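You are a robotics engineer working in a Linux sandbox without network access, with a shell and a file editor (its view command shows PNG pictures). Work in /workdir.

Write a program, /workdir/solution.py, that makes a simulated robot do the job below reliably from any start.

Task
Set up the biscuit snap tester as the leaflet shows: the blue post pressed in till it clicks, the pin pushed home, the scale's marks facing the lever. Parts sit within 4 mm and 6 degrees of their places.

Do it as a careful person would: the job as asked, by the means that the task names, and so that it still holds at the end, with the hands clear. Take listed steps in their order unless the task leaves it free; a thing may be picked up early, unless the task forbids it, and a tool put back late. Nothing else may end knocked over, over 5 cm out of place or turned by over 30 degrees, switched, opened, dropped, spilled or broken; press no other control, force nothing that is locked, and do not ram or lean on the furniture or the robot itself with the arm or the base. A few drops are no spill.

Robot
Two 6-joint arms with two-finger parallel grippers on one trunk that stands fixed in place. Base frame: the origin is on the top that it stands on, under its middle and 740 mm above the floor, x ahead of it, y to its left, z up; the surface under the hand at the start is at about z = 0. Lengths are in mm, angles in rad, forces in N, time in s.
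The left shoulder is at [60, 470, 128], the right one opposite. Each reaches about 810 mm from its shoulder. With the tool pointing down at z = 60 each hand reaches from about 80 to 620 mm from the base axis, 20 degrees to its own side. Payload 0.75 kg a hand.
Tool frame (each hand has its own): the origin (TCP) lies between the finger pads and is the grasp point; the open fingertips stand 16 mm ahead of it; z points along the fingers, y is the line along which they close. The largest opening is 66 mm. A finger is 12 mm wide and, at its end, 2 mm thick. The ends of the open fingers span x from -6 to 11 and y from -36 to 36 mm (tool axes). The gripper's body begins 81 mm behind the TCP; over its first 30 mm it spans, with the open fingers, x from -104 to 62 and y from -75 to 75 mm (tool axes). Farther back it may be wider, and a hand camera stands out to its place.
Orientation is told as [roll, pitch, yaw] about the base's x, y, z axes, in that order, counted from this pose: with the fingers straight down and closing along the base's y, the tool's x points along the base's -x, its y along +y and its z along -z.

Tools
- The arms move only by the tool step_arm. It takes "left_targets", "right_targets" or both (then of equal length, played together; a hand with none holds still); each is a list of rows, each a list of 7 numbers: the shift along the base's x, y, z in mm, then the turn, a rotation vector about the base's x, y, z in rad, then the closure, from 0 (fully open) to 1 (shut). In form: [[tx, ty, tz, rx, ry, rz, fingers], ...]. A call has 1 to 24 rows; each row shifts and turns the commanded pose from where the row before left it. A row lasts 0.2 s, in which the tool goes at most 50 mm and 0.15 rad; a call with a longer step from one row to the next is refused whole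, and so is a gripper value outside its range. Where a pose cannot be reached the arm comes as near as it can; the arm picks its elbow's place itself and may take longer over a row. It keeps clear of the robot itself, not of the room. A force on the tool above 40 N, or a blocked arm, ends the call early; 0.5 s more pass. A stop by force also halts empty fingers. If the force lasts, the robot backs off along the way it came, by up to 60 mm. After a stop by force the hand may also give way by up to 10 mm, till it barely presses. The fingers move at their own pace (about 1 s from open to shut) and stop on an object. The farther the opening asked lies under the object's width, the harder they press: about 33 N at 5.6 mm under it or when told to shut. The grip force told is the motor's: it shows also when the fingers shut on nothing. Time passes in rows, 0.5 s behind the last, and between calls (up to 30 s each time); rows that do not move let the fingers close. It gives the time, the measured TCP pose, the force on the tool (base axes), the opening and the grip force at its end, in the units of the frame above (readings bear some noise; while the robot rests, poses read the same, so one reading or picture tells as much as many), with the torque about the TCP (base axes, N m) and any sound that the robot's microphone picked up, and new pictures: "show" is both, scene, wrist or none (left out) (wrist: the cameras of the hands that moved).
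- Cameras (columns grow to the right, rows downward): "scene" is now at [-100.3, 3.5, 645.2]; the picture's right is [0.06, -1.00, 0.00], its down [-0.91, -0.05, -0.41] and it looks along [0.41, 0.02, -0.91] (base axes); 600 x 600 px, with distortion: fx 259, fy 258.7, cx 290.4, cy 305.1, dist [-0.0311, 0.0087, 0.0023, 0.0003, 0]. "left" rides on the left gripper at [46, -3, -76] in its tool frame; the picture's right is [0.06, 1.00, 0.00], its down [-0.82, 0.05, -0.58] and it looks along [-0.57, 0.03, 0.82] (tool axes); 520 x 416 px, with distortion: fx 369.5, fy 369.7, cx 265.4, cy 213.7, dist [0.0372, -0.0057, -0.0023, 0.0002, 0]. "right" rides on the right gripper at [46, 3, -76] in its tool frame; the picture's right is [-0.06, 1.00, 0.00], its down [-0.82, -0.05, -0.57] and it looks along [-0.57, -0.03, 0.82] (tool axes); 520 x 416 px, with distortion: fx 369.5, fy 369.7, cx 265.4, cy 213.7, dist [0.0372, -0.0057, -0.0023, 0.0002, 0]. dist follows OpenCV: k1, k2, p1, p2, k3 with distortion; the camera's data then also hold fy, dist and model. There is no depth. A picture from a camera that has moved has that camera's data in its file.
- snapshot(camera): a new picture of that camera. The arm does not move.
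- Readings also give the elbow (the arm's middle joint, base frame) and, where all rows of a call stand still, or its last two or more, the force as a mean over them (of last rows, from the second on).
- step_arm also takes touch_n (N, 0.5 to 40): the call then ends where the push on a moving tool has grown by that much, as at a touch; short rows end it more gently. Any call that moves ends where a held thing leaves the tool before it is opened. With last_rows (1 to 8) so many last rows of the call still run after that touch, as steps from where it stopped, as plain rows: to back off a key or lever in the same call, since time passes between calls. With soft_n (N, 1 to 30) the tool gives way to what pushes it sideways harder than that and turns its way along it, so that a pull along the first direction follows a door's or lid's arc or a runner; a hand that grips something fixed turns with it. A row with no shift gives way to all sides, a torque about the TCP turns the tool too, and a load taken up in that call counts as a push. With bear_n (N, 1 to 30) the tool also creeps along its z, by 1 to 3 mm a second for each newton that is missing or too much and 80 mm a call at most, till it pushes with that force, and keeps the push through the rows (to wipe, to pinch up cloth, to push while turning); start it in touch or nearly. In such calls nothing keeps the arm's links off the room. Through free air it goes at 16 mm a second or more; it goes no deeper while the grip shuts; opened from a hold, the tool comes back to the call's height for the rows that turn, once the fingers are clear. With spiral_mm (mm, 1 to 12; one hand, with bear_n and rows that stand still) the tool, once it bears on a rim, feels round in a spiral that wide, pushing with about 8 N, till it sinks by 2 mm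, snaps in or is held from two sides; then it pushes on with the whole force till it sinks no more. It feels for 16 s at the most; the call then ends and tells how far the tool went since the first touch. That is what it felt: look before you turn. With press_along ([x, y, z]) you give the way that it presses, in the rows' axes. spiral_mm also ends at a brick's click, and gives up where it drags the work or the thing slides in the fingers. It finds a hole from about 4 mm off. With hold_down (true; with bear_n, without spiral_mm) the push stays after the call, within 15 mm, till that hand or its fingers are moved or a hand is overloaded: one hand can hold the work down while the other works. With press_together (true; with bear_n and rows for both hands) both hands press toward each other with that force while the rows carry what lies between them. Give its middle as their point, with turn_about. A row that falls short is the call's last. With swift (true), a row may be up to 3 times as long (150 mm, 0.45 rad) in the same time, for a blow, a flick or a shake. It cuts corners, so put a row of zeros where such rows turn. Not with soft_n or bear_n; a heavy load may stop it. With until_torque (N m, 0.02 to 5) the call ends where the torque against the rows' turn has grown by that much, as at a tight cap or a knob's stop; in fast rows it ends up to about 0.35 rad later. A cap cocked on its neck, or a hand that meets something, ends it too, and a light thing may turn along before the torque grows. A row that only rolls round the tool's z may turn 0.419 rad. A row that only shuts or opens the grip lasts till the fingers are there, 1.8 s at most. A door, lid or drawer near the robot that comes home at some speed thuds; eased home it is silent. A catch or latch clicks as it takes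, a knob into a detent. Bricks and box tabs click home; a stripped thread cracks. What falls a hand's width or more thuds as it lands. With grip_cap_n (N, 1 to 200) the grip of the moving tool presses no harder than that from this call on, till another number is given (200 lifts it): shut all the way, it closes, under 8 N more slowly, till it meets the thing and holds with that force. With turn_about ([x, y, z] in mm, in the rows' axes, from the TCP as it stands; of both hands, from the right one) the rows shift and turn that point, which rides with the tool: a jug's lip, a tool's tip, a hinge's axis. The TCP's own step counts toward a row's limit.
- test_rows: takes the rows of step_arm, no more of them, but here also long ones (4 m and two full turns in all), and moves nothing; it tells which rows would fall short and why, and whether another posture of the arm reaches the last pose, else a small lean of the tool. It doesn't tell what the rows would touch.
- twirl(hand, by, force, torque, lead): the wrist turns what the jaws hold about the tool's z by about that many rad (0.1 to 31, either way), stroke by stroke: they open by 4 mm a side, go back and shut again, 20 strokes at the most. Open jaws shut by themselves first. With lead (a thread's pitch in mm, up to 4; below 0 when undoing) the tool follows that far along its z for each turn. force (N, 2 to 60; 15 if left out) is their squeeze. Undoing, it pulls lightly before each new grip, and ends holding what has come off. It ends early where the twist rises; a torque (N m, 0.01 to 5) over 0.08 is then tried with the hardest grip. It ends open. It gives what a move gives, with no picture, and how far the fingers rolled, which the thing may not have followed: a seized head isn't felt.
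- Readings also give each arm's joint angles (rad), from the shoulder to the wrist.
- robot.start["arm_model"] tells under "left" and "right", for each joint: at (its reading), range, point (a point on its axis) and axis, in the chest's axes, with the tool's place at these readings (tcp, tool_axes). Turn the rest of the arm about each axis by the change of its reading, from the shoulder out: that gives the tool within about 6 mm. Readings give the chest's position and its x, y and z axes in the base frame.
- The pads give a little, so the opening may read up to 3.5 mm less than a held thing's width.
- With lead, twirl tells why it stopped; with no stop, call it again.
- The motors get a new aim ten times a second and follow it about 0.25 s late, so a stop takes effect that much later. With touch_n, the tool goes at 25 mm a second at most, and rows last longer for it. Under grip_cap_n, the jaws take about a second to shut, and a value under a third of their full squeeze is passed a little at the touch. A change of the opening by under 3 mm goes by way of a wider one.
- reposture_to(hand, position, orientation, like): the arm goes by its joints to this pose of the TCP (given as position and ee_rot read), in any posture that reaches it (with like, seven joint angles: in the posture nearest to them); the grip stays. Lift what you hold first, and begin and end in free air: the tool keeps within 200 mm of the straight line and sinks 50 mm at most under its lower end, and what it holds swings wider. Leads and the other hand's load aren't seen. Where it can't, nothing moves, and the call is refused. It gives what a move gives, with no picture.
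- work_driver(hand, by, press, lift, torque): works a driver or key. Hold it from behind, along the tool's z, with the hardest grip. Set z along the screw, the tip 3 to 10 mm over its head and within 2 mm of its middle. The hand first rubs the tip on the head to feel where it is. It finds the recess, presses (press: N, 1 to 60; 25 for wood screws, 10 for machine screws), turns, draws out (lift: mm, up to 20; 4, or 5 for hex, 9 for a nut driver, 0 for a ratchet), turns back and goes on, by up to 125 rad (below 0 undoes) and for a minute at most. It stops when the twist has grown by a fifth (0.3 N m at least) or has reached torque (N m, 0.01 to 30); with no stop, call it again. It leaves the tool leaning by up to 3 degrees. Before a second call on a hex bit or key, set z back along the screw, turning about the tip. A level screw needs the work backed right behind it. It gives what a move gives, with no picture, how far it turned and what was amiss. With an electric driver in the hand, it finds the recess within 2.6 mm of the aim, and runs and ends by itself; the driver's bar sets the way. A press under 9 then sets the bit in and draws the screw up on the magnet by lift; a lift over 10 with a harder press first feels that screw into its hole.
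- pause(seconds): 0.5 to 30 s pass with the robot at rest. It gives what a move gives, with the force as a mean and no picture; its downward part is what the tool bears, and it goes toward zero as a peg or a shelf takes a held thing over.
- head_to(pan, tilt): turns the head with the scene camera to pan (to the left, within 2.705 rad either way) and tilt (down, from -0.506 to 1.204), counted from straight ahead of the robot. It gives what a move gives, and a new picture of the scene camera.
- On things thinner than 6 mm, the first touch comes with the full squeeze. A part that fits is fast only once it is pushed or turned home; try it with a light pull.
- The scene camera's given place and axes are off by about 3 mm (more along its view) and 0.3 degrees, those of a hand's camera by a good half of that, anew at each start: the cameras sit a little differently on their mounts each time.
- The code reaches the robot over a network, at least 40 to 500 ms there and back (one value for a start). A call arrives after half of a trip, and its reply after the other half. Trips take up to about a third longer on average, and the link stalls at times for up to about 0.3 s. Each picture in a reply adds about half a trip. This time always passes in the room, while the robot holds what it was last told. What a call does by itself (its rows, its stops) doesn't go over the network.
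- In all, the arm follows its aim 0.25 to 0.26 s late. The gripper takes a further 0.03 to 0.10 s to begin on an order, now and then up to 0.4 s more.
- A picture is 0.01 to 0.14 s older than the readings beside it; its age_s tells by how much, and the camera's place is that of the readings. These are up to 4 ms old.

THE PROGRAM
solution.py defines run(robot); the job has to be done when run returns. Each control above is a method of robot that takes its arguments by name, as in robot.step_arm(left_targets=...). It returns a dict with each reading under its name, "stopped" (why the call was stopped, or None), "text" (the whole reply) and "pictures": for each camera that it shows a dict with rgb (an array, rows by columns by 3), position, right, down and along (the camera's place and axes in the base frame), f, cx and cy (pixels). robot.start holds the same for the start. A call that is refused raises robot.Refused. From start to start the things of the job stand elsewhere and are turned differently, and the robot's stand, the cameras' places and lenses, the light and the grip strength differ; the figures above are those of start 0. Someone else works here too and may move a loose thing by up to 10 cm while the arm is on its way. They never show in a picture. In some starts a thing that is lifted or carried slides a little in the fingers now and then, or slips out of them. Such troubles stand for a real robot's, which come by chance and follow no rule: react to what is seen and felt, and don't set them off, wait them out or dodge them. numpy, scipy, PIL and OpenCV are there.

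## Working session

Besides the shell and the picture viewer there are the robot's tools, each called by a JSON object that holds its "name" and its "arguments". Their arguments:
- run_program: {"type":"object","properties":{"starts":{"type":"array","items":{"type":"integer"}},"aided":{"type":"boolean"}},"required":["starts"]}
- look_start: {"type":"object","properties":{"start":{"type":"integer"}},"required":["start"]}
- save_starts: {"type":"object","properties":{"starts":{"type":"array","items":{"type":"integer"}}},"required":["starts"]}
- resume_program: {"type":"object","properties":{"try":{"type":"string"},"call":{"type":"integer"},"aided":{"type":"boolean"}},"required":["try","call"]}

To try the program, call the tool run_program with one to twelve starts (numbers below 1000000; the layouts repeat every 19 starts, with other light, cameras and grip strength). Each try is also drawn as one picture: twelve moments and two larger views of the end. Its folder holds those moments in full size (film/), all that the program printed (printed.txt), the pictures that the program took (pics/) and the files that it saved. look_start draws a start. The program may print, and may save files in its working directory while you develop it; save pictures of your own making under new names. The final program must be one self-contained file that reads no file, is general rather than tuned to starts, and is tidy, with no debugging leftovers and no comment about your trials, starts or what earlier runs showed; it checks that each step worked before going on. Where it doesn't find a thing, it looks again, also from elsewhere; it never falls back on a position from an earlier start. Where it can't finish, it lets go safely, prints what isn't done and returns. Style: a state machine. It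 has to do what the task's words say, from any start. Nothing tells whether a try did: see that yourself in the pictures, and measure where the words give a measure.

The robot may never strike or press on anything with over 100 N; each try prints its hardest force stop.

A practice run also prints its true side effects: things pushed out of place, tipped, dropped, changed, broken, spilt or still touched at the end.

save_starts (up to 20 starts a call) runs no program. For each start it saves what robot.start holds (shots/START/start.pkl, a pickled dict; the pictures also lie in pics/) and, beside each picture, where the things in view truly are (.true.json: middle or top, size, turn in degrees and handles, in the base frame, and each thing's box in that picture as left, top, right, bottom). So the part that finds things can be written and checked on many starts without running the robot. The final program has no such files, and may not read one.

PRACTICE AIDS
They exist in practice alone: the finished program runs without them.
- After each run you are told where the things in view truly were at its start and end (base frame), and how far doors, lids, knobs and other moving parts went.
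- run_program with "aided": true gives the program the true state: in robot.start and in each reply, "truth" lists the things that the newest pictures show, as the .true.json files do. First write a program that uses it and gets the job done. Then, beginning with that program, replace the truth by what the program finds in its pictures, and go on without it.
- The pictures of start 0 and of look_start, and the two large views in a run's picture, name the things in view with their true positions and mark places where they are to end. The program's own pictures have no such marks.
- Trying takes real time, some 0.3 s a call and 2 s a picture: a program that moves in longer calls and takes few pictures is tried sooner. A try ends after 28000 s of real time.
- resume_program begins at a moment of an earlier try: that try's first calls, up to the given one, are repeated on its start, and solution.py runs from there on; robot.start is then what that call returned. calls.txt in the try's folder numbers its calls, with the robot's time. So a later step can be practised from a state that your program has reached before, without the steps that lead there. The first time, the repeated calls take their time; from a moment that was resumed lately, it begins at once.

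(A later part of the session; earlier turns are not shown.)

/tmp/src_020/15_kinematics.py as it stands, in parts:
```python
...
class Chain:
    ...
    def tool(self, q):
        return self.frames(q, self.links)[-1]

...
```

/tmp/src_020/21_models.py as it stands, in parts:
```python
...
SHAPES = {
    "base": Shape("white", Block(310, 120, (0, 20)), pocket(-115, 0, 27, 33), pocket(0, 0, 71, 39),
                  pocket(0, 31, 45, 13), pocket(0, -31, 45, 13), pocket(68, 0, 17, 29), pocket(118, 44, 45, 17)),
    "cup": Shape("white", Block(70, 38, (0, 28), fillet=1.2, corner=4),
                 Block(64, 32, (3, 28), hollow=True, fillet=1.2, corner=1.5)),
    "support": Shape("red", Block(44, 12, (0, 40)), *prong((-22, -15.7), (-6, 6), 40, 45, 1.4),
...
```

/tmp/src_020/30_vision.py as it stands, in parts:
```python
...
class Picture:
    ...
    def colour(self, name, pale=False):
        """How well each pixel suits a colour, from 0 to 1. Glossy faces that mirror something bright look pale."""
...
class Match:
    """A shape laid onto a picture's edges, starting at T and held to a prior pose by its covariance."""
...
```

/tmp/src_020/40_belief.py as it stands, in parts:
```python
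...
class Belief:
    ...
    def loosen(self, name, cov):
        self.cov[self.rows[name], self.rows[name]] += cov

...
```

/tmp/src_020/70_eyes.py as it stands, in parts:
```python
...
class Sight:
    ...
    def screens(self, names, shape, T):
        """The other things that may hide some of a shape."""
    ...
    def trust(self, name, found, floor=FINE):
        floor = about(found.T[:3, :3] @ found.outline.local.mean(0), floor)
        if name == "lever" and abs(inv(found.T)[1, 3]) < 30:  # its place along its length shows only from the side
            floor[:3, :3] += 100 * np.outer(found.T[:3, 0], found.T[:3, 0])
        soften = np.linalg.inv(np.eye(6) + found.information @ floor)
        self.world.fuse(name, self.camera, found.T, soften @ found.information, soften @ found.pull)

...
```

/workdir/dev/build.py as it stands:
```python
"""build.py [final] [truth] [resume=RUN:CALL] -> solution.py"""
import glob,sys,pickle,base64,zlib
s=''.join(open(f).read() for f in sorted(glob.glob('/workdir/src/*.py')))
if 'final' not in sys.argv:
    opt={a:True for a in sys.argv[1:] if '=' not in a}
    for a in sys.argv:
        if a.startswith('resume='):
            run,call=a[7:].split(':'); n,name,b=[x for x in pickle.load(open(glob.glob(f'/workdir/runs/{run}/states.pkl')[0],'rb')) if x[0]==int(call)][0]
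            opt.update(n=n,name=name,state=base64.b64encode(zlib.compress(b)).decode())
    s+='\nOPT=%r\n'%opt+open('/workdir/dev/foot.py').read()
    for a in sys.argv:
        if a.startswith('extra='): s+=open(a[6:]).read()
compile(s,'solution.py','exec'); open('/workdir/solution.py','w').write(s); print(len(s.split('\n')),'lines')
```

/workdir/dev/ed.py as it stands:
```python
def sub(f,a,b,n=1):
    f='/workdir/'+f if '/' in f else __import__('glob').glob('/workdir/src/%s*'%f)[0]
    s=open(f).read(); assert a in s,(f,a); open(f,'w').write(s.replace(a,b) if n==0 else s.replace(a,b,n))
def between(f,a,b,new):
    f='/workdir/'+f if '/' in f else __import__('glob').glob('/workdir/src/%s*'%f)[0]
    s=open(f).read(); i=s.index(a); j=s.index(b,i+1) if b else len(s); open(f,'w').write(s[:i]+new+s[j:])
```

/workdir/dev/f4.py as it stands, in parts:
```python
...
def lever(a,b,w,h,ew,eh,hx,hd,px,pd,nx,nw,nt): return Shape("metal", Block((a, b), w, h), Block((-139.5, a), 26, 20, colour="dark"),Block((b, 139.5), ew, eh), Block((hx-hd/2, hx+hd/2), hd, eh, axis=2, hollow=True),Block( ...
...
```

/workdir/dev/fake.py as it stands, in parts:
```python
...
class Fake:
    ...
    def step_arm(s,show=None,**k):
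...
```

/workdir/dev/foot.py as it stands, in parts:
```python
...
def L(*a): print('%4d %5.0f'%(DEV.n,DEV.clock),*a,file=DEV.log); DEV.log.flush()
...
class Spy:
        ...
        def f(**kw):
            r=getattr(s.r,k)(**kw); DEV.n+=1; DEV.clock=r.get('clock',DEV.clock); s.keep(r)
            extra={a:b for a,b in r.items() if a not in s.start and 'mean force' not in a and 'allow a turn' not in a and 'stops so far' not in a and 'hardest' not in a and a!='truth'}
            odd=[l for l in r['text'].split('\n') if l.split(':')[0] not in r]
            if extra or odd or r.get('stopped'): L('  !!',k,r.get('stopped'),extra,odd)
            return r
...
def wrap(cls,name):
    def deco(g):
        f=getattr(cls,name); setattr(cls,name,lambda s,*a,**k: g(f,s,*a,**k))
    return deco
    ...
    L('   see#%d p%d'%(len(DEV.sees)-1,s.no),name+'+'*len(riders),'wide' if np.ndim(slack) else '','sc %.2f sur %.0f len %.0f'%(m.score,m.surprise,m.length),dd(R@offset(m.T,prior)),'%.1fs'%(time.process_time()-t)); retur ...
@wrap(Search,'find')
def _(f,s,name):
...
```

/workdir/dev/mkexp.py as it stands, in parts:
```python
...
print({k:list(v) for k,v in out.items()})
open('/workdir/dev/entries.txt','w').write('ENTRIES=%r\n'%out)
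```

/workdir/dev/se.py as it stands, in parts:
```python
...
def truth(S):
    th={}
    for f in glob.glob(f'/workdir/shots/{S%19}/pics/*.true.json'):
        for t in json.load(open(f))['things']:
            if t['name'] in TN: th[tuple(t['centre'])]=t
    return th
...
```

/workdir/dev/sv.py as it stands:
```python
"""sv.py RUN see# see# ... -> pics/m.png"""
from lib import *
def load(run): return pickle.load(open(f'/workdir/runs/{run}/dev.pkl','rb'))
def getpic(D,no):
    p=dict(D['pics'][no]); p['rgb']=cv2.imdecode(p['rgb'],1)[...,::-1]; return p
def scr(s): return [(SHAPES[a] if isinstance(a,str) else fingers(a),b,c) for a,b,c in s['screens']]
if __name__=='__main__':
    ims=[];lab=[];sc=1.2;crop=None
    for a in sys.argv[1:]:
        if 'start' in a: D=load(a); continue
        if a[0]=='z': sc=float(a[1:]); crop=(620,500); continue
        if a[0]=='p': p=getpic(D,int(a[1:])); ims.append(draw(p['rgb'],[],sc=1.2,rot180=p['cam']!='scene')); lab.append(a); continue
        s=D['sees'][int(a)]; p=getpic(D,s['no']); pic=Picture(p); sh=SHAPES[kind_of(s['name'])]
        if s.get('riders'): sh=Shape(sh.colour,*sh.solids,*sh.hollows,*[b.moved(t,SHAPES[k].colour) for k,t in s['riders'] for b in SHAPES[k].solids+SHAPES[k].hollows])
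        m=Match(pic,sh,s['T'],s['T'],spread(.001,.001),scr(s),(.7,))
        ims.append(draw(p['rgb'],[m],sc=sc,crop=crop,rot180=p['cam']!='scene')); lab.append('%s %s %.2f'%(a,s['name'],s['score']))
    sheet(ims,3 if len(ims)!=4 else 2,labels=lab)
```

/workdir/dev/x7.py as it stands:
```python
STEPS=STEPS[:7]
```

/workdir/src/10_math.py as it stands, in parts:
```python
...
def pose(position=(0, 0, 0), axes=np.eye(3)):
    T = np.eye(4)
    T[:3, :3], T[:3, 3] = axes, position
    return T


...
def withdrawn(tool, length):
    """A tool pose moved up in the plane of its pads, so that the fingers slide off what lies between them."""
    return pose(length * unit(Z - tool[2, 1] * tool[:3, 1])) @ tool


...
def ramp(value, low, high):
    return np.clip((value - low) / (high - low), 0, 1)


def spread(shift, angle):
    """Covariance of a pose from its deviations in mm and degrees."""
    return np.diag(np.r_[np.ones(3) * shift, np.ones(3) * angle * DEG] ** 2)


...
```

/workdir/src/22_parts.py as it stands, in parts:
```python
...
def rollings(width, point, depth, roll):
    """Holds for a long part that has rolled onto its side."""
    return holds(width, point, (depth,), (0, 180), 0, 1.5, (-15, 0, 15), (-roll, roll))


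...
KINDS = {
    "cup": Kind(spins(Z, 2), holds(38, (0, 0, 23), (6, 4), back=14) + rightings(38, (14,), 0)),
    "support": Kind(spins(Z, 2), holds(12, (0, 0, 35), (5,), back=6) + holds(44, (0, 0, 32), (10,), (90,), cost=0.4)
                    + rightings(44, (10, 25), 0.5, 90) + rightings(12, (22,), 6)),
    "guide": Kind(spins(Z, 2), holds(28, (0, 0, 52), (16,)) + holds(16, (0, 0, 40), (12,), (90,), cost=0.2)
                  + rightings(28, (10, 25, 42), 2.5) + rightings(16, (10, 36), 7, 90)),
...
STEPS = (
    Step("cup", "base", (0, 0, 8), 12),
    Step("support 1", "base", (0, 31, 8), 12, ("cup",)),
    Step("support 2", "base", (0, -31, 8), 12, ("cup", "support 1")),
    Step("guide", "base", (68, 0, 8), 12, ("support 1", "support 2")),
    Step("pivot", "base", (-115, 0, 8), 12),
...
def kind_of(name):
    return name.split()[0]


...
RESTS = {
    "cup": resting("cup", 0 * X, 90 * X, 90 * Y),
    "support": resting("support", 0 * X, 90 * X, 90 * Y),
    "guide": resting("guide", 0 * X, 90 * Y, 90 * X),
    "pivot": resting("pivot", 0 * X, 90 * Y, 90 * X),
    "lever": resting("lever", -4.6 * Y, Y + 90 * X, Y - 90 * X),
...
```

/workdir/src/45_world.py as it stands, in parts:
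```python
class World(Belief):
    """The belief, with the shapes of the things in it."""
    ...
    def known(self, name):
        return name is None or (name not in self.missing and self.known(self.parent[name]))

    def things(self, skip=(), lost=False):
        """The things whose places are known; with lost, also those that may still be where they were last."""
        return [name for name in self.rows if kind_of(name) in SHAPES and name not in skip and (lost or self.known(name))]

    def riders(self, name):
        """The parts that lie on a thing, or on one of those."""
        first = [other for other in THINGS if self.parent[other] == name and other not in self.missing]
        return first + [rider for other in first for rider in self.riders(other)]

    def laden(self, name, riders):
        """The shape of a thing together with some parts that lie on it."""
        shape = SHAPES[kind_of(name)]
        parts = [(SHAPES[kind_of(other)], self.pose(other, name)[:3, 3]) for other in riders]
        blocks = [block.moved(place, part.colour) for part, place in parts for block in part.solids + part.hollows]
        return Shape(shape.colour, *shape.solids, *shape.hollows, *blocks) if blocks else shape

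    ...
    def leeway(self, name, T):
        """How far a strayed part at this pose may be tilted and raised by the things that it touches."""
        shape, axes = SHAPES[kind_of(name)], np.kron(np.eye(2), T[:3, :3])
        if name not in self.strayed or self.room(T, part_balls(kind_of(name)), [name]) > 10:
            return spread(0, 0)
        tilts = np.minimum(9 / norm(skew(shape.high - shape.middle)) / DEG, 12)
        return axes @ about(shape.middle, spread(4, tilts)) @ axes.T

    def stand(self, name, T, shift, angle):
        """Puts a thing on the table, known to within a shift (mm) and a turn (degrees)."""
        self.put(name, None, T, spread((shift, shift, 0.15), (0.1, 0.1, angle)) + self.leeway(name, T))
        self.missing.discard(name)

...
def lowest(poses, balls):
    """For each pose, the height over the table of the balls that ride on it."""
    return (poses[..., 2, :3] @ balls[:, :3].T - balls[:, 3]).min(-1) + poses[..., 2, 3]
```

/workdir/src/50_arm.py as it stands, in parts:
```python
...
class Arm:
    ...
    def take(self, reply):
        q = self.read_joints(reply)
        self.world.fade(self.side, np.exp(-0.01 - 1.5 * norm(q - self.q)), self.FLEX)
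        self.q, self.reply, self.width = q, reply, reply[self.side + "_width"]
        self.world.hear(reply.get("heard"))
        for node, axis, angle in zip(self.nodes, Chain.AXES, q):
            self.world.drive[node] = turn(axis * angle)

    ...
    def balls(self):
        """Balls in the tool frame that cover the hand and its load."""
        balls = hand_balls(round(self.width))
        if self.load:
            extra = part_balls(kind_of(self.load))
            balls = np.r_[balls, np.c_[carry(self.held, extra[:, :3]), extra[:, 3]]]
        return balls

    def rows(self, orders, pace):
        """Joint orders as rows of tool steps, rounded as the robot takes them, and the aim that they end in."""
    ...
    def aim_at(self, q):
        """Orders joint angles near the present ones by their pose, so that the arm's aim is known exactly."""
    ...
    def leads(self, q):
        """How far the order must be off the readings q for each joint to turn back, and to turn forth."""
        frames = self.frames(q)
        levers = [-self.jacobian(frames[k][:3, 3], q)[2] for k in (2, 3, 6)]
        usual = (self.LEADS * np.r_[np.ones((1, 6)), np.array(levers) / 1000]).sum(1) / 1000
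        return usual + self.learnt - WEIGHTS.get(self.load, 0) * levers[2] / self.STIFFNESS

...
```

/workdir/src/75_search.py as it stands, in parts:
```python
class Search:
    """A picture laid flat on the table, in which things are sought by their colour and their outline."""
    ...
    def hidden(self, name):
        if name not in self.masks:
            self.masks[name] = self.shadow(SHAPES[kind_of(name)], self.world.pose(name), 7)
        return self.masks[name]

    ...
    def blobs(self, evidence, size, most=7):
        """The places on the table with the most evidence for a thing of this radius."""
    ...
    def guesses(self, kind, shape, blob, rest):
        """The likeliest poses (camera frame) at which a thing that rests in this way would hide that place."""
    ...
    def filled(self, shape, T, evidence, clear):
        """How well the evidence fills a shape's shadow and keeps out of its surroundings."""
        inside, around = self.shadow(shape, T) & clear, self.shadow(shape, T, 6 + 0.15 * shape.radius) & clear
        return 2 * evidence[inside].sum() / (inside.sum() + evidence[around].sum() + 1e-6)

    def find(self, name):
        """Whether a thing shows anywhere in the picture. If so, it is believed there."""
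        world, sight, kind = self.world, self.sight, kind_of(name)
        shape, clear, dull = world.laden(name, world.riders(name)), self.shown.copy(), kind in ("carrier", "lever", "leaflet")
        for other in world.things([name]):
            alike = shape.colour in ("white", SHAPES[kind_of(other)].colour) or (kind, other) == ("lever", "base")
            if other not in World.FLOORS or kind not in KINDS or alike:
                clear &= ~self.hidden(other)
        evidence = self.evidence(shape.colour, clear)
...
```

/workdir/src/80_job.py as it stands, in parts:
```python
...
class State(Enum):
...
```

```bash
cd /workdir && cat > dev/x_drop.py <<'E'

# forced drops, to practise recovery: every part once, in the first rows of its first carry
class DR: todo=None; now=False; rng=None
@wrap(Job,'carry')
def _(f,s):
    if DR.todo is None:
        DR.rng=np.random.default_rng(int(abs(np.asarray(s.robot.start['pictures']['scene']['rgb']).sum()))%100000)
        DR.todo=set(x.part for x in STEPS)
    DR.now=s.part in DR.todo; DR.todo.discard(s.part)
    try: return f(s)
    finally: DR.now=False
@wrap(Job,'finish')
def _(f,s):
    if s.part in('cup','scale','large','medium') and s.part not in s.done and not s.arm.load and s.world.clicked|(s.part=='cup'):
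        L('  GIVEUP',s.part); print('gave up',s.part)
        if s.part in('cup','scale'):
            s.done.append(s.part); s.world.missing.discard(s.part); s.scale_read=True
            for st in STEPS: st.marks=tuple(m for m in st.marks if m!=s.part)
            return State.CHOOSE
    return f(s)
@wrap(Arm,'send')
def _(f,s,orders,pace=1.0,rest=2,**o):
    if not DR.now: return f(s,orders,pace,rest,**o)
    DR.now=False; rows,_=s.rows(orders,pace); k=int(DR.rng.integers(0,11)); key=s.side+'_targets'; c=max(1-(s.width+10)/66,0)
    rows+=[[0.]*7]*16
    s.take(s.robot.step_arm(**{key:[r[:6]+[1.] for r in rows[:k]]+[r[:6]+[c] for r in rows[k:k+2]]+[[0.]*6+[c]]*2}))
    L('  DROP',s.load,'row',k,'of',len(rows)-16,'at',s.world.pose(s.load)[:3,3],'low %.0f'%lowest(s.pose,s.balls()))
    s.take(s.robot.step_arm(**{key:[[0.]*6+[1.]]*3})); s.order,s.aim,s.aim_known=s.q,s.chain.tool(s.q),False; s.aim_at(s.q+s.leads(s.q).mean(0))
    raise Stopped
E
cat > /tmp/e2.py <<'E'
import sys; sys.path.insert(0,'/workdir/dev')
from ed import *
between('75','    def find(self, name):',None,'''    def clear(self, name):
        """The cells in which a thing would show: not hidden, and not over a floor of its own colour."""
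        kind, clear = kind_of(name), self.shown.copy()
        for other in self.world.things([name]):
            alike = SHAPES[kind].colour in ("white", SHAPES[kind_of(other)].colour) or (kind, other) == ("lever", "base")
            if other not in World.FLOORS or kind not in KINDS or alike:
                clear &= ~self.hidden(other)
        return clear

    def best(self, name):
        """The merit and the match of a thing's likeliest place, and the guess that led there (None for its old place)."""
        world, sight, kind, clear = self.world, self.sight, kind_of(name), self.clear(name)
        shape, dull = world.laden(name, world.riders(name)), kind in ("carrier", "lever", "leaflet")
        evidence = self.evidence(shape.colour, clear)
        if kind == "scale":
            evidence = np.maximum(evidence, self.evidence("red", clear))
        axes, best = np.kron(np.eye(2), self.eye[:3, :3].T), (0.0, None, None)
        if world.parent[name] and world.known(world.parent[name]):
            found = sight.find(name, (), spread(3, 3))
            best = (found.merit + 0.05) * (found.length > 60 and found.merit > 0.6), found, None
        for blob in self.blobs(evidence, shape.radius):
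            for fallen, rest in enumerate(RESTS[kind]):
                for T in self.guesses(kind, shape, blob, rest):
                    cov = axes @ (spread((6, 6, 1.5), (0.5, 0.5, 8)) + world.leeway(name, self.eye @ T)) @ axes.T
                    found = Match(self.picture, shape, T, T, cov, sight.screens([name], shape, T))
                    merit = found.merit - bool(fallen) * min(0.02 + 12 / (found.length + 1), 0.12)
                    merit -= 0.3 * ramp(found.share, 0.65, 0.25)
                    if not dull:
                        merit -= 0.6 * max(0.9 - self.filled(shape, self.eye @ found.T, evidence, clear), 0)
                    if merit > best[0]:
                        best = merit, found, self.eye @ T
                    if merit < max(best[0], 0.6) - 0.25:
                        break
            if best[0] > (0.7 if shape.radius > 100 and kind not in KINDS else 0.8):
                break
        return best

    def find(self, name):
        """Whether a thing shows anywhere in the picture. If so, it is believed there."""
        world, (merit, found, guess) = self.world, self.best(name)
        if merit < (0.68 if name == "carrier" else 0.56):
            return False
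        doubt = spread((2, 2, 0), (0, 0, 80 / SHAPES[kind_of(name)].radius))
        if guess is None:
            world.missing.discard(name)
            world.loosen(name, spread(2, 2))
        else:
            world.stand(name, guess, 10, 15)
            doubt += 0.3 * world.leeway(name, guess)
        self.sight.trust(name, found)
        world.loosen(name, doubt)
        self.masks.pop(name, None)
        return True


''')
sub('dev/foot.py',"@wrap(Search,'find')","@wrap(Search,'best')\ndef _(f,s,name): r=f(s,name); s.merit=r[0]; return r\n@wrap(Search,'find')")
E
python3 /tmp/e2.py; grep -n merit dev/se.py | head; export OMP_NUM_THREADS=1 OPENBLAS_NUM_THREADS=1; cat dev/se.py | head -30
```

```text
21:        if not ok: out.append(n+' NONE%d'%(se.merit*100)); continue
24:        s=n[:3]+'%d'%(se.merit*100)
"""se.py RUNGLOB: scene search on survey pictures vs truth"""
from sv import *
import json
from multiprocessing import Pool
ORDER=['base','leaflet','holder','rest','cup','scale','pivot','guide','support 1','support 2','large','medium','small','carrier']
def truth(S):
    th={}
    for f in glob.glob(f'/workdir/shots/{S%19}/pics/*.true.json'):
        for t in json.load(open(f))['things']:
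            if t['name'] in TN: th[tuple(t['centre'])]=t
    return th
def one(run):
    D=load(run); no=[k for k,p in enumerate(D['pics']) if p['cam']=='scene'][1]; p=getpic(D,no); S=int(run.split('start')[1])
    th=truth(S); th.update({tuple(t['centre']):t for t in p['truth'] or [] if t['name'] in TN})
    w=World()
    for s in(1,-1): w.put('stand %d'%s,None,pose((60,470*s,0)),spread(0,0))
    w.put('scene',None,camera_pose(p),spread(3,.3)); si=Sight(w,'scene',p); t0=time.process_time(); out=[]; ms=[]
    se=Search(si)
    for n in ORDER:
        t=time.process_time(); ok=se.find(n)
        if not ok: out.append(n+' NONE%d'%(se.merit*100)); continue
        for part,pl in CRADLES.get(n,{}).items(): w.put(part,n,pose(pl),spread(1,1))
        T=w.pose(n); c=[(norm((tpose(t)[1][:2,3] if t['tilt']==0 else np.array(t['centre'][:2]))-(T[:2,3] if t['tilt']==0 else carry(T,SHAPES[kind_of(n)].middle)[:2])),k,t) for k,t in enumerate(th.values()) if TN[t['name']]==kind_of(n)]
        s=n[:3]+'%d'%(se.merit*100)
        if c:
            d,_,t=min(c); per=360 if n in('base','holder','leaflet') else 180
            dy=(np.arctan2(T[1,0],T[0,0])/DEG-t['yaw']+per/2)%per-per/2 if n not in('large','medium','small','carrier') else 0; dt=np.arccos(T[2,2].clip(-1,1))/DEG-t['tilt']
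            if d>15 or abs(dy)>6 or abs(dt)>6: s+='(%.0fmm %.0f %.0f)'%(d,dy,dt)
        out.append(s); ms.append(Outline(si.picture,SHAPES[kind_of(n)],w.pose(n,'scene')))
    draw(p['rgb'],ms,sc=2,rot180=False).crop((0,240,1200,1000)).save(f'/tmp/se{S}.png')
```

```bash
cd /workdir && export OMP_NUM_THREADS=1 OPENBLAS_NUM_THREADS=1 && python3 - <<'E'
import sys; sys.path.insert(0,'/workdir/dev')
from ed import *
sub('dev/se.py',"def truth(S):","_b=Search.best\ndef _best(s,n): r=_b(s,n); s.merit=r[0]; return r\nSearch.best=_best\ndef truth(S):")
E
python3 dev/build.py truth && timeout 500 python3 dev/fake.py 3 2>&1 | tail -3; python3 dev/build.py extra=dev/x_drop.py
```

```text
2294 lines
The tester is set up.
calls 450 pics 91 sim 797.1000000000311 cpu 22 real 21
2323 lines
```

{"name": "run_program", "arguments": {"starts": [76,77,78,79,80,81,82,84,85,86,89,90], "aided": true}}

```text
start 76: the program ran to its end; ended at 1772 s after 628 calls; force stops 0; side effects: none; picture: runs/024_start76/film.png
truly, at the start (base frame, mm): tester base middle [142.0, 114.0, 10.0], turned -90.0 degrees; guide post middle [254.0, 361.0, 43.0], turned -101.0 degrees; biscuit support middle [394.0, 80.0, 23.0], turned 74.0 degrees; biscuit support middle [20.0, 326.0, 23.0], turned -27.0 degrees; crumb cup middle [319.0, 475.0, 14.0], turned -33.0 degrees; scale plate middle [357.0, 176.0, 50.0], turned -26.0 degrees; finger biscuit middle [448.0, 392.0, 19.0], turned -118.0 degrees; lever arm middle [362.0, -353.0, 37.0], turned -91.0 degrees; pivot pin middle [297.0, -284.0, 34.0], turned -91.0 degrees; weight carrier middle [585.0, -231.0, 30.0], turned -54.0 degrees; large weight middle [294.0, 31.0, 6.0], turned 49.0 degrees; medium weight middle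 [250.0, -148.0, 6.0], turned 94.0 degrees; small weight middle [314.0, -88.0, 5.0], turned 36.0 degrees; pivot post middle [409.0, 307.0, 44.0], turned -92.0 degrees; biscuit rest middle [448.0, 392.0, 7.0], turned -118.0 degrees; leaflet middle [603.0, 78.0, 133.0], turned -93.0 degrees
truly, at the end (base frame, mm): tester base middle [142.0, 114.0, 10.0], turned -90.0 degrees; guide post middle [142.0, 46.0, 51.0], turned 90.0 degrees; biscuit support middle [173.0, 114.0, 31.0], turned 90.0 degrees; biscuit support middle [111.0, 115.0, 31.0], turned -90.0 degrees; crumb cup middle [354.0, 398.0, 19.0], turned -52.0 degrees; scale plate middle [357.0, 176.0, 50.0], turned -26.0 degrees; finger biscuit middle [142.0, 114.0, 54.0], turned 89.0 degrees; lever arm middle [143.0, 127.0, 74.0], turned -90.0 degrees; pivot pin middle [301.0, -178.0, 7.0], turned 41.0 degrees; weight carrier middle [585.0, -231.0, 30.0], turned -54.0 degrees; large weight middle [294.0, 31.0, 6.0], turned 49.0 degrees; medium weight middle [250.0, -148.0, 6.0], turned 94.0 degrees; small weight middle [314.0, -88.0, 5.0], turned 36.0 degrees; pivot post middle [143.0, 229.0, 52.0], turned 90.0 degrees; lever holder middle [327.0, -349.0, 20.0], turned -91.0 degrees; biscuit rest middle [448.0, 392.0, 7.0], turned -118.0 degrees
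gave up cup
Not done: pin, scale, carrier, large, medium, small
calls 628 pics 139 sim 1772.3 cpu 433 real 2370

start 77: the program ran to its end; ended at 969 s after 405 calls; force stops 0; side effects: none; picture: runs/024_start77/film.png
truly, at the start (base frame, mm): tester base middle [294.0, 111.0, 10.0], turned -144.0 degrees; guide post middle [373.0, 427.0, 43.0], turned -85.0 degrees; biscuit support middle [212.0, 560.0, 23.0], turned -114.0 degrees; biscuit support middle [609.0, 464.0, 23.0], turned -92.0 degrees; crumb cup middle [216.0, 351.0, 14.0], turned 144.0 degrees; scale plate middle [461.0, 482.0, 50.0], turned -108.0 degrees; finger biscuit middle [366.0, 543.0, 19.0], turned -85.0 degrees; lever arm middle [441.0, -241.0, 37.0], turned -83.0 degrees; pivot pin middle [368.0, -181.0, 34.0], turned -83.0 degrees; weight carrier middle [341.0, -416.0, 30.0], turned -168.0 degrees; large weight middle [221.0, -99.0, 6.0], turned -57.0 degrees; medium weight middle [114.0, -120.0, 6.0], turned -8.0 degrees; small weight middle [126.0, -317.0, 5.0], turned -62.0 degrees; pivot post middle [404.0, 287.0, 44.0], turned 0.0 degrees; leaflet middle [604.0, 112.0, 133.0], turned -90.0 degrees; lever holder middle [406.0, -242.0, 20.0], turned -83.0 degrees
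truly, at the end (base frame, mm): tester base middle [294.0, 111.0, 10.0], turned -144.0 degrees; guide post middle [239.0, 71.0, 51.0], turned 36.0 degrees; biscuit support middle [275.0, 136.0, 31.0], turned 36.0 degrees; biscuit support middle [312.0, 86.0, 31.0], turned -144.0 degrees; crumb cup middle [293.0, 111.0, 22.0], turned 36.0 degrees; scale plate middle [461.0, 482.0, 50.0], turned -108.0 degrees; finger biscuit middle [293.0, 110.0, 54.0], turned 36.0 degrees; lever arm middle [435.0, -171.0, 41.0], turned -94.0 degrees; pivot pin middle [368.0, -180.0, 34.0], turned -83.0 degrees; weight carrier middle [341.0, -416.0, 30.0], turned -168.0 degrees; large weight middle [221.0, -99.0, 6.0], turned -57.0 degrees; medium weight middle [114.0, -120.0, 6.0], turned -8.0 degrees; small weight middle [126.0, -317.0, 5.0], turned -62.0 degrees; pivot post middle [386.0, 179.0, 52.0], turned -144.0 degrees; biscuit rest middle [366.0, 543.0, 7.0], turned -85.0 degrees; lever holder middle [407.0, -241.0, 20.0], turned -83.0 degrees
Not done: lever, pin, scale, carrier, large, medium, small
calls 405 pics 81 sim 968.9 cpu 287 real 1441

start 78: the program ran to its end; ended at 582 s after 263 calls; force stops 0; side effects: none; picture: runs/024_start78/film.png
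truly, at the start (base frame, mm): tester base middle [225.0, -64.0, 10.0], turned -97.0 degrees; guide post middle [297.0, 243.0, 43.0], turned -63.0 degrees; biscuit support middle [356.0, 68.0, 23.0], turned 83.0 degrees; biscuit support middle [425.0, 457.0, 23.0], turned 5.0 degrees; crumb cup middle [141.0, 298.0, 14.0], turned 89.0 degrees; scale plate middle [193.0, 159.0, 50.0], turned -179.0 degrees; finger biscuit middle [341.0, 374.0, 19.0], turned -77.0 degrees; lever arm middle [369.0, -376.0, 37.0], turned -77.0 degrees; pivot pin middle [289.0, -324.0, 34.0], turned -77.0 degrees; weight carrier middle [403.0, -13.0, 30.0], turned -30.0 degrees; large weight middle [176.0, -349.0, 6.0], turned 82.0 degrees; medium weight middle [514.0, -325.0, 6.0], turned 16.0 degrees; small weight middle [575.0, -246.0, 5.0], turned 171.0 degrees; pivot post middle [275.0, 181.0, 44.0], turned -10.0 degrees; biscuit rest middle [341.0, 374.0, 7.0], turned -77.0 degrees; leaflet middle [574.0, 119.0, 133.0], turned -85.0 degrees
truly, at the end (base frame, mm): tester base middle [225.0, -64.0, 10.0], turned -97.0 degrees; guide post middle [197.0, 202.0, 8.0], turned 18.0 degrees; biscuit support middle [256.0, -67.0, 31.0], turned 83.0 degrees; biscuit support middle [194.0, -60.0, 31.0], turned -97.0 degrees; crumb cup middle [225.0, -63.0, 22.0], turned -97.0 degrees; scale plate middle [193.0, 159.0, 50.0], turned -179.0 degrees; finger biscuit middle [341.0, 374.0, 19.0], turned -77.0 degrees; lever arm middle [369.0, -376.0, 37.0], turned -77.0 degrees; pivot pin middle [289.0, -324.0, 34.0], turned -77.0 degrees; weight carrier middle [403.0, -13.0, 30.0], turned -30.0 degrees; large weight middle [176.0, -349.0, 6.0], turned 82.0 degrees; medium weight middle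 [514.0, -325.0, 6.0], turned 16.0 degrees; small weight middle [575.0, -246.0, 5.0], turned 171.0 degrees; pivot post middle [275.0, 181.0, 44.0], turned -10.0 degrees; lever holder middle [334.0, -381.0, 20.0], turned -77.0 degrees; biscuit rest middle [341.0, 374.0, 7.0], turned -77.0 degrees
Not done: guide, pivot, biscuit, lever, pin, scale, carrier, large, medium, small, the blue post's click
calls 263 pics 56 sim 581.9 cpu 125 real 890

start 79: the program ran to its end; ended at 1644 s after 747 calls; force stops 0; side effects: none; picture: runs/024_start79/film.png
truly, at the start (base frame, mm): tester base middle [205.0, 48.0, 10.0], turned 109.0 degrees; guide post middle [219.0, 288.0, 43.0], turned -127.0 degrees; biscuit support middle [369.0, 2.0, 23.0], turned 70.0 degrees; biscuit support middle [57.0, 263.0, 23.0], turned -65.0 degrees; crumb cup middle [325.0, 561.0, 14.0], turned -153.0 degrees; scale plate middle [250.0, 557.0, 50.0], turned 62.0 degrees; finger biscuit middle [260.0, 445.0, 19.0], turned -99.0 degrees; lever arm middle [354.0, -315.0, 37.0], turned -92.0 degrees; pivot pin middle [291.0, -244.0, 34.0], turned -92.0 degrees; weight carrier middle [111.0, -326.0, 30.0], turned 136.0 degrees; large weight middle [452.0, -261.0, 6.0], turned 29.0 degrees; medium weight middle [152.0, -163.0, 6.0], turned 134.0 degrees; small weight middle [209.0, -153.0, 5.0], turned -6.0 degrees; pivot post middle [360.0, 323.0, 44.0], turned -17.0 degrees; leaflet middle [523.0, 12.0, 133.0], turned -82.0 degrees; lever holder middle [320.0, -310.0, 20.0], turned -92.0 degrees
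truly, at the end (base frame, mm): tester base middle [205.0, 48.0, 10.0], turned 109.0 degrees; guide post middle [184.0, 113.0, 51.0], turned -71.0 degrees; biscuit support middle [176.0, 38.0, 31.0], turned 109.0 degrees; biscuit support middle [234.0, 59.0, 31.0], turned -71.0 degrees; crumb cup middle [205.0, 48.0, 22.0], turned 108.0 degrees; scale plate middle [196.0, 396.0, 6.0], turned 46.0 degrees; finger biscuit middle [207.0, 50.0, 53.0], turned 109.0 degrees; lever arm middle [209.0, 37.0, 74.0], turned 109.0 degrees; pivot pin middle [248.0, -58.0, 81.0], turned 109.0 degrees; weight carrier middle [168.0, 161.0, 105.0], turned 94.0 degrees; large weight middle [167.0, 160.0, 97.0], turned -29.0 degrees; medium weight middle [167.0, 161.0, 109.0], turned -116.0 degrees; small weight middle [167.0, 161.0, 120.0], turned 107.0 degrees; pivot post middle [242.0, -61.0, 52.0], turned -71.0 degrees; biscuit rest middle [260.0, 445.0, 7.0], turned -99.0 degrees; lever holder middle [319.0, -310.0, 20.0], turned -92.0 degrees
gave up scale
The tester is set up.
calls 747 pics 143 sim 1643.7 cpu 314 real 2172

start 80: the program ran to its end; ended at 415 s after 177 calls; force stops 0; side effects: none; picture: runs/024_start80/film.png
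truly, at the start (base frame, mm): tester base middle [323.0, 7.0, 10.0], turned -103.0 degrees; guide post middle [329.0, 262.0, 43.0], turned -127.0 degrees; biscuit support middle [415.0, 285.0, 23.0], turned 172.0 degrees; biscuit support middle [77.0, 269.0, 23.0], turned -139.0 degrees; crumb cup middle [197.0, 318.0, 14.0], turned -134.0 degrees; scale plate middle [341.0, 321.0, 50.0], turned -139.0 degrees; finger biscuit middle [327.0, 451.0, 19.0], turned -77.0 degrees; lever arm middle [465.0, -352.0, 37.0], turned -115.0 degrees; pivot pin middle [434.0, -262.0, 34.0], turned -115.0 degrees; weight carrier middle [139.0, -253.0, 30.0], turned -10.0 degrees; large weight middle [166.0, -98.0, 6.0], turned -151.0 degrees; medium weight middle [215.0, -218.0, 6.0], turned -132.0 degrees; small weight middle [80.0, -93.0, 5.0], turned 60.0 degrees; pivot post middle [478.0, 326.0, 44.0], turned 81.0 degrees; leaflet middle [550.0, 21.0, 133.0], turned -95.0 degrees; biscuit rest middle [327.0, 451.0, 7.0], turned -77.0 degrees
truly, at the end (base frame, mm): tester base middle [323.0, 7.0, 10.0], turned -103.0 degrees; guide post middle [275.0, 270.0, 8.0], turned 107.0 degrees; biscuit support middle [353.0, 0.0, 31.0], turned 77.0 degrees; biscuit support middle [293.0, 14.0, 31.0], turned -103.0 degrees; crumb cup middle [323.0, 7.0, 22.0], turned -103.0 degrees; scale plate middle [341.0, 321.0, 50.0], turned -139.0 degrees; finger biscuit middle [327.0, 451.0, 19.0], turned -77.0 degrees; lever arm middle [465.0, -352.0, 37.0], turned -115.0 degrees; pivot pin middle [434.0, -262.0, 34.0], turned -115.0 degrees; weight carrier middle [139.0, -253.0, 30.0], turned -10.0 degrees; large weight middle [166.0, -98.0, 6.0], turned -151.0 degrees; medium weight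 middle [215.0, -218.0, 6.0], turned -132.0 degrees; small weight middle [80.0, -93.0, 5.0], turned 60.0 degrees; pivot post middle [478.0, 326.0, 44.0], turned 81.0 degrees; biscuit rest middle [327.0, 451.0, 7.0], turned -77.0 degrees; lever holder middle [435.0, -334.0, 20.0], turned -115.0 degrees
Not done: guide, pivot, biscuit, lever, pin, scale, carrier, large, medium, small, the blue post's click
calls 177 pics 40 sim 415.0 cpu 76 real 626

start 81: the program ran to its end; ended at 918 s after 374 calls; force stops 1, the hardest at 42 N; side effects: none; picture: runs/024_start81/film.png
truly, at the start (base frame, mm): tester base middle [256.0, -76.0, 10.0], turned 86.0 degrees; guide post middle [285.0, 291.0, 43.0], turned -73.0 degrees; biscuit support middle [262.0, 146.0, 23.0], turned 31.0 degrees; biscuit support middle [560.0, 203.0, 23.0], turned 16.0 degrees; crumb cup middle [419.0, 139.0, 14.0], turned -44.0 degrees; scale plate middle [592.0, 264.0, 50.0], turned 19.0 degrees; finger biscuit middle [309.0, 390.0, 19.0], turned -93.0 degrees; lever arm middle [347.0, -451.0, 37.0], turned -94.0 degrees; pivot pin middle [286.0, -379.0, 34.0], turned -94.0 degrees; weight carrier middle [232.0, -555.0, 28.0], turned -141.0 degrees; large weight middle [375.0, -183.0, 6.0], turned -87.0 degrees; medium weight middle [194.0, -465.0, 6.0], turned 175.0 degrees; small weight middle [403.0, -13.0, 5.0], turned 118.0 degrees; pivot post middle [236.0, 209.0, 44.0], turned 12.0 degrees; leaflet middle [602.0, -68.0, 133.0], turned -90.0 degrees; biscuit rest middle [309.0, 390.0, 7.0], turned -93.0 degrees
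truly, at the end (base frame, mm): tester base middle [256.0, -76.0, 10.0], turned 86.0 degrees; guide post middle [261.0, -9.0, 51.0], turned 87.0 degrees; biscuit support middle [225.0, -74.0, 31.0], turned 86.0 degrees; biscuit support middle [288.0, -78.0, 31.0], turned -94.0 degrees; crumb cup middle [366.0, -12.0, 19.0], turned -91.0 degrees; scale plate middle [592.0, 264.0, 50.0], turned 19.0 degrees; finger biscuit middle [309.0, 390.0, 19.0], turned -93.0 degrees; lever arm middle [347.0, -451.0, 37.0], turned -94.0 degrees; pivot pin middle [286.0, -379.0, 34.0], turned -94.0 degrees; weight carrier middle [232.0, -555.0, 28.0], turned -141.0 degrees; large weight middle [375.0, -183.0, 6.0], turned -87.0 degrees; medium weight middle [194.0, -465.0, 6.0], turned 175.0 degrees; small weight middle [403.0, -13.0, 5.0], turned 118.0 degrees; pivot post middle [249.0, -191.0, 52.0], turned -94.0 degrees; lever holder middle [313.0, -446.0, 20.0], turned -94.0 degrees; biscuit rest middle [309.0, 390.0, 7.0], turned -93.0 degrees
gave up cup
Not done: biscuit, lever, pin, scale, carrier, large, medium, small, the blue post's click
calls 374 pics 77 sim 918.1 cpu 215 real 1417

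start 82: the program ran to its end; ended at 816 s after 334 calls; force stops 0; side effects: none; picture: runs/024_start82/film.png
truly, at the start (base frame, mm): tester base middle [362.0, 66.0, 10.0], turned -79.0 degrees; guide post middle [275.0, 409.0, 43.0], turned -62.0 degrees; biscuit support middle [148.0, 228.0, 23.0], turned 7.0 degrees; biscuit support middle [223.0, 194.0, 23.0], turned -145.0 degrees; crumb cup middle [92.0, 298.0, 14.0], turned -139.0 degrees; scale plate middle [357.0, 334.0, 50.0], turned -14.0 degrees; finger biscuit middle [476.0, 376.0, 19.0], turned -70.0 degrees; lever arm middle [416.0, -254.0, 37.0], turned -87.0 degrees; pivot pin middle [347.0, -189.0, 34.0], turned -87.0 degrees; weight carrier middle [305.0, -332.0, 28.0], turned 141.0 degrees; large weight middle [165.0, 84.0, 6.0], turned -50.0 degrees; medium weight middle [174.0, -219.0, 6.0], turned 34.0 degrees; small weight middle [150.0, -361.0, 5.0], turned 12.0 degrees; pivot post middle [435.0, 292.0, 44.0], turned -34.0 degrees; lever holder middle [381.0, -253.0, 20.0], turned -87.0 degrees; leaflet middle [605.0, 60.0, 133.0], turned -92.0 degrees
truly, at the end (base frame, mm): tester base middle [362.0, 66.0, 10.0], turned -79.0 degrees; guide post middle [375.0, -1.0, 51.0], turned 101.0 degrees; biscuit support middle [392.0, 72.0, 31.0], turned 102.0 degrees; biscuit support middle [331.0, 60.0, 31.0], turned 101.0 degrees; crumb cup middle [362.0, 66.0, 22.0], turned 101.0 degrees; scale plate middle [357.0, 334.0, 50.0], turned -14.0 degrees; finger biscuit middle [474.0, 314.0, 6.0], turned -71.0 degrees; lever arm middle [416.0, -254.0, 37.0], turned -87.0 degrees; pivot pin middle [347.0, -189.0, 34.0], turned -87.0 degrees; weight carrier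 middle [305.0, -332.0, 28.0], turned 141.0 degrees; large weight middle [165.0, 84.0, 6.0], turned -50.0 degrees; medium weight middle [174.0, -219.0, 6.0], turned 34.0 degrees; small weight middle [150.0, -361.0, 5.0], turned 12.0 degrees; pivot post middle [339.0, 179.0, 52.0], turned -78.0 degrees; biscuit rest middle [476.0, 376.0, 7.0], turned -70.0 degrees; lever holder middle [381.0, -253.0, 20.0], turned -87.0 degrees
Not done: biscuit, lever, pin, scale, carrier, large, medium, small
calls 334 pics 68 sim 816.3 cpu 160 real 1225

start 84: the program ran to its end; ended at 665 s after 273 calls; force stops 0; side effects: none; picture: runs/024_start84/film.png
truly, at the start (base frame, mm): tester base middle [234.0, 11.0, 10.0], turned 148.0 degrees; guide post middle [418.0, 279.0, 43.0], turned -104.0 degrees; biscuit support middle [370.0, 188.0, 23.0], turned 121.0 degrees; biscuit support middle [297.0, 213.0, 23.0], turned 151.0 degrees; crumb cup middle [63.0, 254.0, 14.0], turned -137.0 degrees; scale plate middle [339.0, 290.0, 50.0], turned 34.0 degrees; finger biscuit middle [376.0, 422.0, 19.0], turned -61.0 degrees; lever arm middle [488.0, -350.0, 37.0], turned -74.0 degrees; pivot pin middle [406.0, -302.0, 34.0], turned -74.0 degrees; weight carrier middle [241.0, -402.0, 30.0], turned -5.0 degrees; large weight middle [245.0, -199.0, 6.0], turned 79.0 degrees; medium weight middle [292.0, -299.0, 6.0], turned -12.0 degrees; small weight middle [443.0, -129.0, 5.0], turned -4.0 degrees; pivot post middle [239.0, 326.0, 44.0], turned 40.0 degrees; leaflet middle [600.0, 50.0, 133.0], turned -90.0 degrees; lever holder middle [453.0, -356.0, 20.0], turned -74.0 degrees
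truly, at the end (base frame, mm): tester base middle [234.0, 11.0, 10.0], turned 148.0 degrees; guide post middle [388.0, 288.0, 8.0], turned -90.0 degrees; biscuit support middle [218.0, -15.0, 31.0], turned 148.0 degrees; biscuit support middle [250.0, 37.0, 31.0], turned 148.0 degrees; crumb cup middle [234.0, 11.0, 22.0], turned 149.0 degrees; scale plate middle [339.0, 290.0, 50.0], turned 34.0 degrees; finger biscuit middle [376.0, 422.0, 19.0], turned -61.0 degrees; lever arm middle [488.0, -350.0, 37.0], turned -74.0 degrees; pivot pin middle [406.0, -302.0, 34.0], turned -74.0 degrees; weight carrier middle [241.0, -402.0, 30.0], turned -5.0 degrees; large weight middle [245.0, -199.0, 6.0], turned 79.0 degrees; medium weight middle [292.0, -299.0, 6.0], turned -12.0 degrees; small weight middle [443.0, -129.0, 5.0], turned -4.0 degrees; pivot post middle [239.0, 326.0, 44.0], turned 40.0 degrees; biscuit rest middle [376.0, 422.0, 7.0], turned -61.0 degrees; lever holder middle [453.0, -356.0, 20.0], turned -74.0 degrees
Not done: guide, pivot, biscuit, lever, pin, scale, carrier, large, medium, small, the blue post's click
calls 273 pics 58 sim 664.6 cpu 116 real 923

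start 85: the program ran to its end; ended at 1753 s after 768 calls; force stops 0; side effects: none; picture: runs/024_start85/film.png
truly, at the start (base frame, mm): tester base middle [403.0, 21.0, 10.0], turned -92.0 degrees; guide post middle [344.0, 378.0, 43.0], turned -75.0 degrees; biscuit support middle [194.0, 18.0, 23.0], turned 64.0 degrees; biscuit support middle [519.0, 430.0, 23.0], turned 78.0 degrees; crumb cup middle [437.0, 347.0, 14.0], turned 166.0 degrees; scale plate middle [373.0, 265.0, 50.0], turned 2.0 degrees; finger biscuit middle [220.0, 384.0, 19.0], turned -73.0 degrees; lever arm middle [424.0, -304.0, 37.0], turned -87.0 degrees; pivot pin middle [356.0, -238.0, 34.0], turned -87.0 degrees; weight carrier middle [174.0, -178.0, 30.0], turned -9.0 degrees; large weight middle [239.0, -52.0, 6.0], turned -78.0 degrees; medium weight middle [180.0, 81.0, 6.0], turned -83.0 degrees; small weight middle [145.0, -29.0, 5.0], turned -75.0 degrees; pivot post middle [288.0, 216.0, 44.0], turned 70.0 degrees; biscuit rest middle [220.0, 384.0, 7.0], turned -73.0 degrees; leaflet middle [611.0, 77.0, 133.0], turned -90.0 degrees
truly, at the end (base frame, mm): tester base middle [403.0, 21.0, 10.0], turned -92.0 degrees; guide post middle [400.0, -47.0, 51.0], turned -92.0 degrees; biscuit support middle [372.0, 22.0, 31.0], turned -92.0 degrees; crumb cup middle [403.0, 21.0, 22.0], turned -92.0 degrees; scale plate middle [443.0, -98.0, 58.0], turned -91.0 degrees; finger biscuit middle [403.0, 21.0, 53.0], turned 88.0 degrees; lever arm middle [403.0, 33.0, 74.0], turned -92.0 degrees; pivot pin middle [401.0, 136.0, 81.0], turned -92.0 degrees; weight carrier middle [397.0, -98.0, 105.0], turned -177.0 degrees; large weight middle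 [397.0, -98.0, 97.0], turned 15.0 degrees; medium weight middle [396.0, -98.0, 109.0], turned -68.0 degrees; small weight middle [397.0, -98.0, 120.0], turned -171.0 degrees; pivot post middle [407.0, 136.0, 52.0], turned -92.0 degrees; biscuit rest middle [220.0, 384.0, 7.0], turned -73.0 degrees; lever holder middle [389.0, -302.0, 20.0], turned -88.0 degrees
The tester is set up.
calls 768 pics 147 sim 1753.1 cpu 359 real 2404

start 86: the program ran to its end; ended at 1158 s after 492 calls; force stops 1, the hardest at 40 N; side effects: none; picture: runs/024_start86/film.png
truly, at the start (base frame, mm): tester base middle [104.0, 242.0, 10.0], turned -161.0 degrees; guide post middle [369.0, 408.0, 43.0], turned -103.0 degrees; biscuit support middle [526.0, 414.0, 23.0], turned -58.0 degrees; biscuit support middle [383.0, 201.0, 23.0], turned 51.0 degrees; crumb cup middle [438.0, 581.0, 14.0], turned -4.0 degrees; scale plate middle [539.0, 510.0, 50.0], turned 164.0 degrees; finger biscuit middle [315.0, 482.0, 19.0], turned -78.0 degrees; lever arm middle [390.0, -189.0, 37.0], turned -95.0 degrees; pivot pin middle [330.0, -115.0, 34.0], turned -95.0 degrees; weight carrier middle [488.0, -195.0, 30.0], turned -130.0 degrees; large weight middle [212.0, 40.0, 6.0], turned -167.0 degrees; medium weight middle [195.0, -335.0, 6.0], turned -88.0 degrees; small weight middle [98.0, -97.0, 5.0], turned -159.0 degrees; pivot post middle [402.0, 108.0, 44.0], turned -131.0 degrees; lever holder middle [355.0, -183.0, 20.0], turned -95.0 degrees; biscuit rest middle [315.0, 482.0, 7.0], turned -78.0 degrees
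truly, at the end (base frame, mm): tester base middle [104.0, 242.0, 10.0], turned -161.0 degrees; guide post middle [40.0, 220.0, 51.0], turned 19.0 degrees; biscuit support middle [114.0, 213.0, 31.0], turned -161.0 degrees; biscuit support middle [94.0, 271.0, 31.0], turned -161.0 degrees; crumb cup middle [104.0, 242.0, 22.0], turned -161.0 degrees; scale plate middle [539.0, 510.0, 50.0], turned 164.0 degrees; finger biscuit middle [306.0, 476.0, 19.0], turned -78.0 degrees; lever arm middle [390.0, -189.0, 37.0], turned -95.0 degrees; pivot pin middle [330.0, -115.0, 34.0], turned -95.0 degrees; weight carrier middle [488.0, -195.0, 30.0], turned -130.0 degrees; large weight middle [212.0, 40.0, 6.0], turned -167.0 degrees; medium weight middle [195.0, -335.0, 6.0], turned -88.0 degrees; small weight middle [98.0, -97.0, 5.0], turned -159.0 degrees; pivot post middle [213.0, 279.0, 52.0], turned 19.0 degrees; biscuit rest middle [315.0, 482.0, 7.0], turned -78.0 degrees; lever holder middle [355.0, -183.0, 20.0], turned -95.0 degrees
Not done: biscuit, lever, pin, scale, carrier, large, medium, small
calls 492 pics 103 sim 1158.0 cpu 202 real 1590

start 89: the program ran to its end; ended at 684 s after 310 calls; force stops 0; side effects: none; picture: runs/024_start89/film.png
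truly, at the start (base frame, mm): tester base middle [314.0, -30.0, 10.0], turned -88.0 degrees; guide post middle [290.0, 183.0, 43.0], turned -67.0 degrees; biscuit support middle [439.0, 248.0, 23.0], turned -13.0 degrees; biscuit support middle [383.0, 228.0, 23.0], turned -55.0 degrees; crumb cup middle [21.0, 293.0, 14.0], turned 6.0 degrees; scale plate middle [439.0, -16.0, 50.0], turned -156.0 degrees; finger biscuit middle [395.0, 347.0, 19.0], turned -96.0 degrees; lever arm middle [288.0, -358.0, 37.0], turned -73.0 degrees; pivot pin middle [206.0, -311.0, 34.0], turned -73.0 degrees; weight carrier middle [199.0, -460.0, 28.0], turned 113.0 degrees; large weight middle [152.0, -89.0, 6.0], turned -47.0 degrees; medium weight middle [547.0, -224.0, 6.0], turned 125.0 degrees; small weight middle [167.0, -162.0, 5.0], turned 92.0 degrees; pivot post middle [220.0, 246.0, 44.0], turned 111.0 degrees; leaflet middle [605.0, 76.0, 133.0], turned -93.0 degrees; biscuit rest middle [395.0, 347.0, 7.0], turned -96.0 degrees
truly, at the end (base frame, mm): tester base middle [314.0, -30.0, 10.0], turned -88.0 degrees; guide post middle [317.0, -98.0, 51.0], turned -88.0 degrees; biscuit support middle [283.0, -31.0, 31.0], turned -88.0 degrees; biscuit support middle [345.0, -29.0, 30.0], turned 92.0 degrees; crumb cup middle [314.0, -31.0, 22.0], turned -88.0 degrees; scale plate middle [439.0, -16.0, 50.0], turned -156.0 degrees; finger biscuit middle [417.0, 291.0, 6.0], turned -94.0 degrees; lever arm middle [288.0, -358.0, 37.0], turned -73.0 degrees; pivot pin middle [206.0, -311.0, 34.0], turned -73.0 degrees; weight carrier middle [199.0, -460.0, 28.0], turned 113.0 degrees; large weight middle [152.0, -89.0, 6.0], turned -47.0 degrees; medium weight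 middle [547.0, -224.0, 6.0], turned 125.0 degrees; small weight middle [167.0, -162.0, 5.0], turned 92.0 degrees; pivot post middle [310.0, 85.0, 52.0], turned 92.0 degrees; lever holder middle [254.0, -365.0, 20.0], turned -73.0 degrees; biscuit rest middle [395.0, 347.0, 7.0], turned -96.0 degrees
Not done: biscuit, lever, pin, scale, carrier, large, medium, small
calls 310 pics 66 sim 683.9 cpu 153 real 1054

start 90: the program ran to its end; ended at 400 s after 184 calls; force stops 0; side effects: none; picture: runs/024_start90/film.png
truly, at the start (base frame, mm): tester base middle [363.0, 45.0, 10.0], turned 110.0 degrees; guide post middle [203.0, 175.0, 43.0], turned -71.0 degrees; biscuit support middle [287.0, 298.0, 23.0], turned 132.0 degrees; biscuit support middle [385.0, 253.0, 23.0], turned -65.0 degrees; crumb cup middle [220.0, 369.0, 14.0], turned -83.0 degrees; scale plate middle [74.0, 307.0, 50.0], turned -169.0 degrees; finger biscuit middle [448.0, 384.0, 19.0], turned -96.0 degrees; lever arm middle [382.0, -339.0, 37.0], turned -88.0 degrees; pivot pin middle [314.0, -272.0, 34.0], turned -88.0 degrees; weight carrier middle [230.0, -249.0, 30.0], turned -22.0 degrees; large weight middle [194.0, -21.0, 6.0], turned -53.0 degrees; medium weight middle [467.0, -290.0, 6.0], turned 68.0 degrees; small weight middle [106.0, 41.0, 5.0], turned 146.0 degrees; pivot post middle [457.0, 250.0, 44.0], turned 28.0 degrees; biscuit rest middle [448.0, 384.0, 7.0], turned -96.0 degrees; leaflet middle [594.0, 23.0, 133.0], turned -88.0 degrees
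truly, at the end (base frame, mm): tester base middle [363.0, 45.0, 10.0], turned 110.0 degrees; guide post middle [270.0, 193.0, 14.0], turned -62.0 degrees; biscuit support middle [393.0, 55.0, 31.0], turned 110.0 degrees; biscuit support middle [334.0, 34.0, 31.0], turned -70.0 degrees; crumb cup middle [363.0, 44.0, 22.0], turned -69.0 degrees; scale plate middle [74.0, 307.0, 50.0], turned -169.0 degrees; finger biscuit middle [448.0, 384.0, 19.0], turned -96.0 degrees; lever arm middle [382.0, -339.0, 37.0], turned -88.0 degrees; pivot pin middle [314.0, -272.0, 34.0], turned -88.0 degrees; weight carrier middle [230.0, -249.0, 30.0], turned -22.0 degrees; large weight middle [194.0, -21.0, 6.0], turned -53.0 degrees; medium weight middle [467.0, -290.0, 6.0], turned 68.0 degrees; small weight middle [106.0, 41.0, 5.0], turned 146.0 degrees; pivot post middle [457.0, 250.0, 44.0], turned 28.0 degrees; lever holder middle [347.0, -336.0, 20.0], turned -88.0 degrees; biscuit rest middle [448.0, 384.0, 7.0], turned -96.0 degrees
Not done: guide, pivot, biscuit, lever, pin, scale, carrier, large, medium, small, the blue post's click
calls 184 pics 42 sim 400.2 cpu 72 real 596
```

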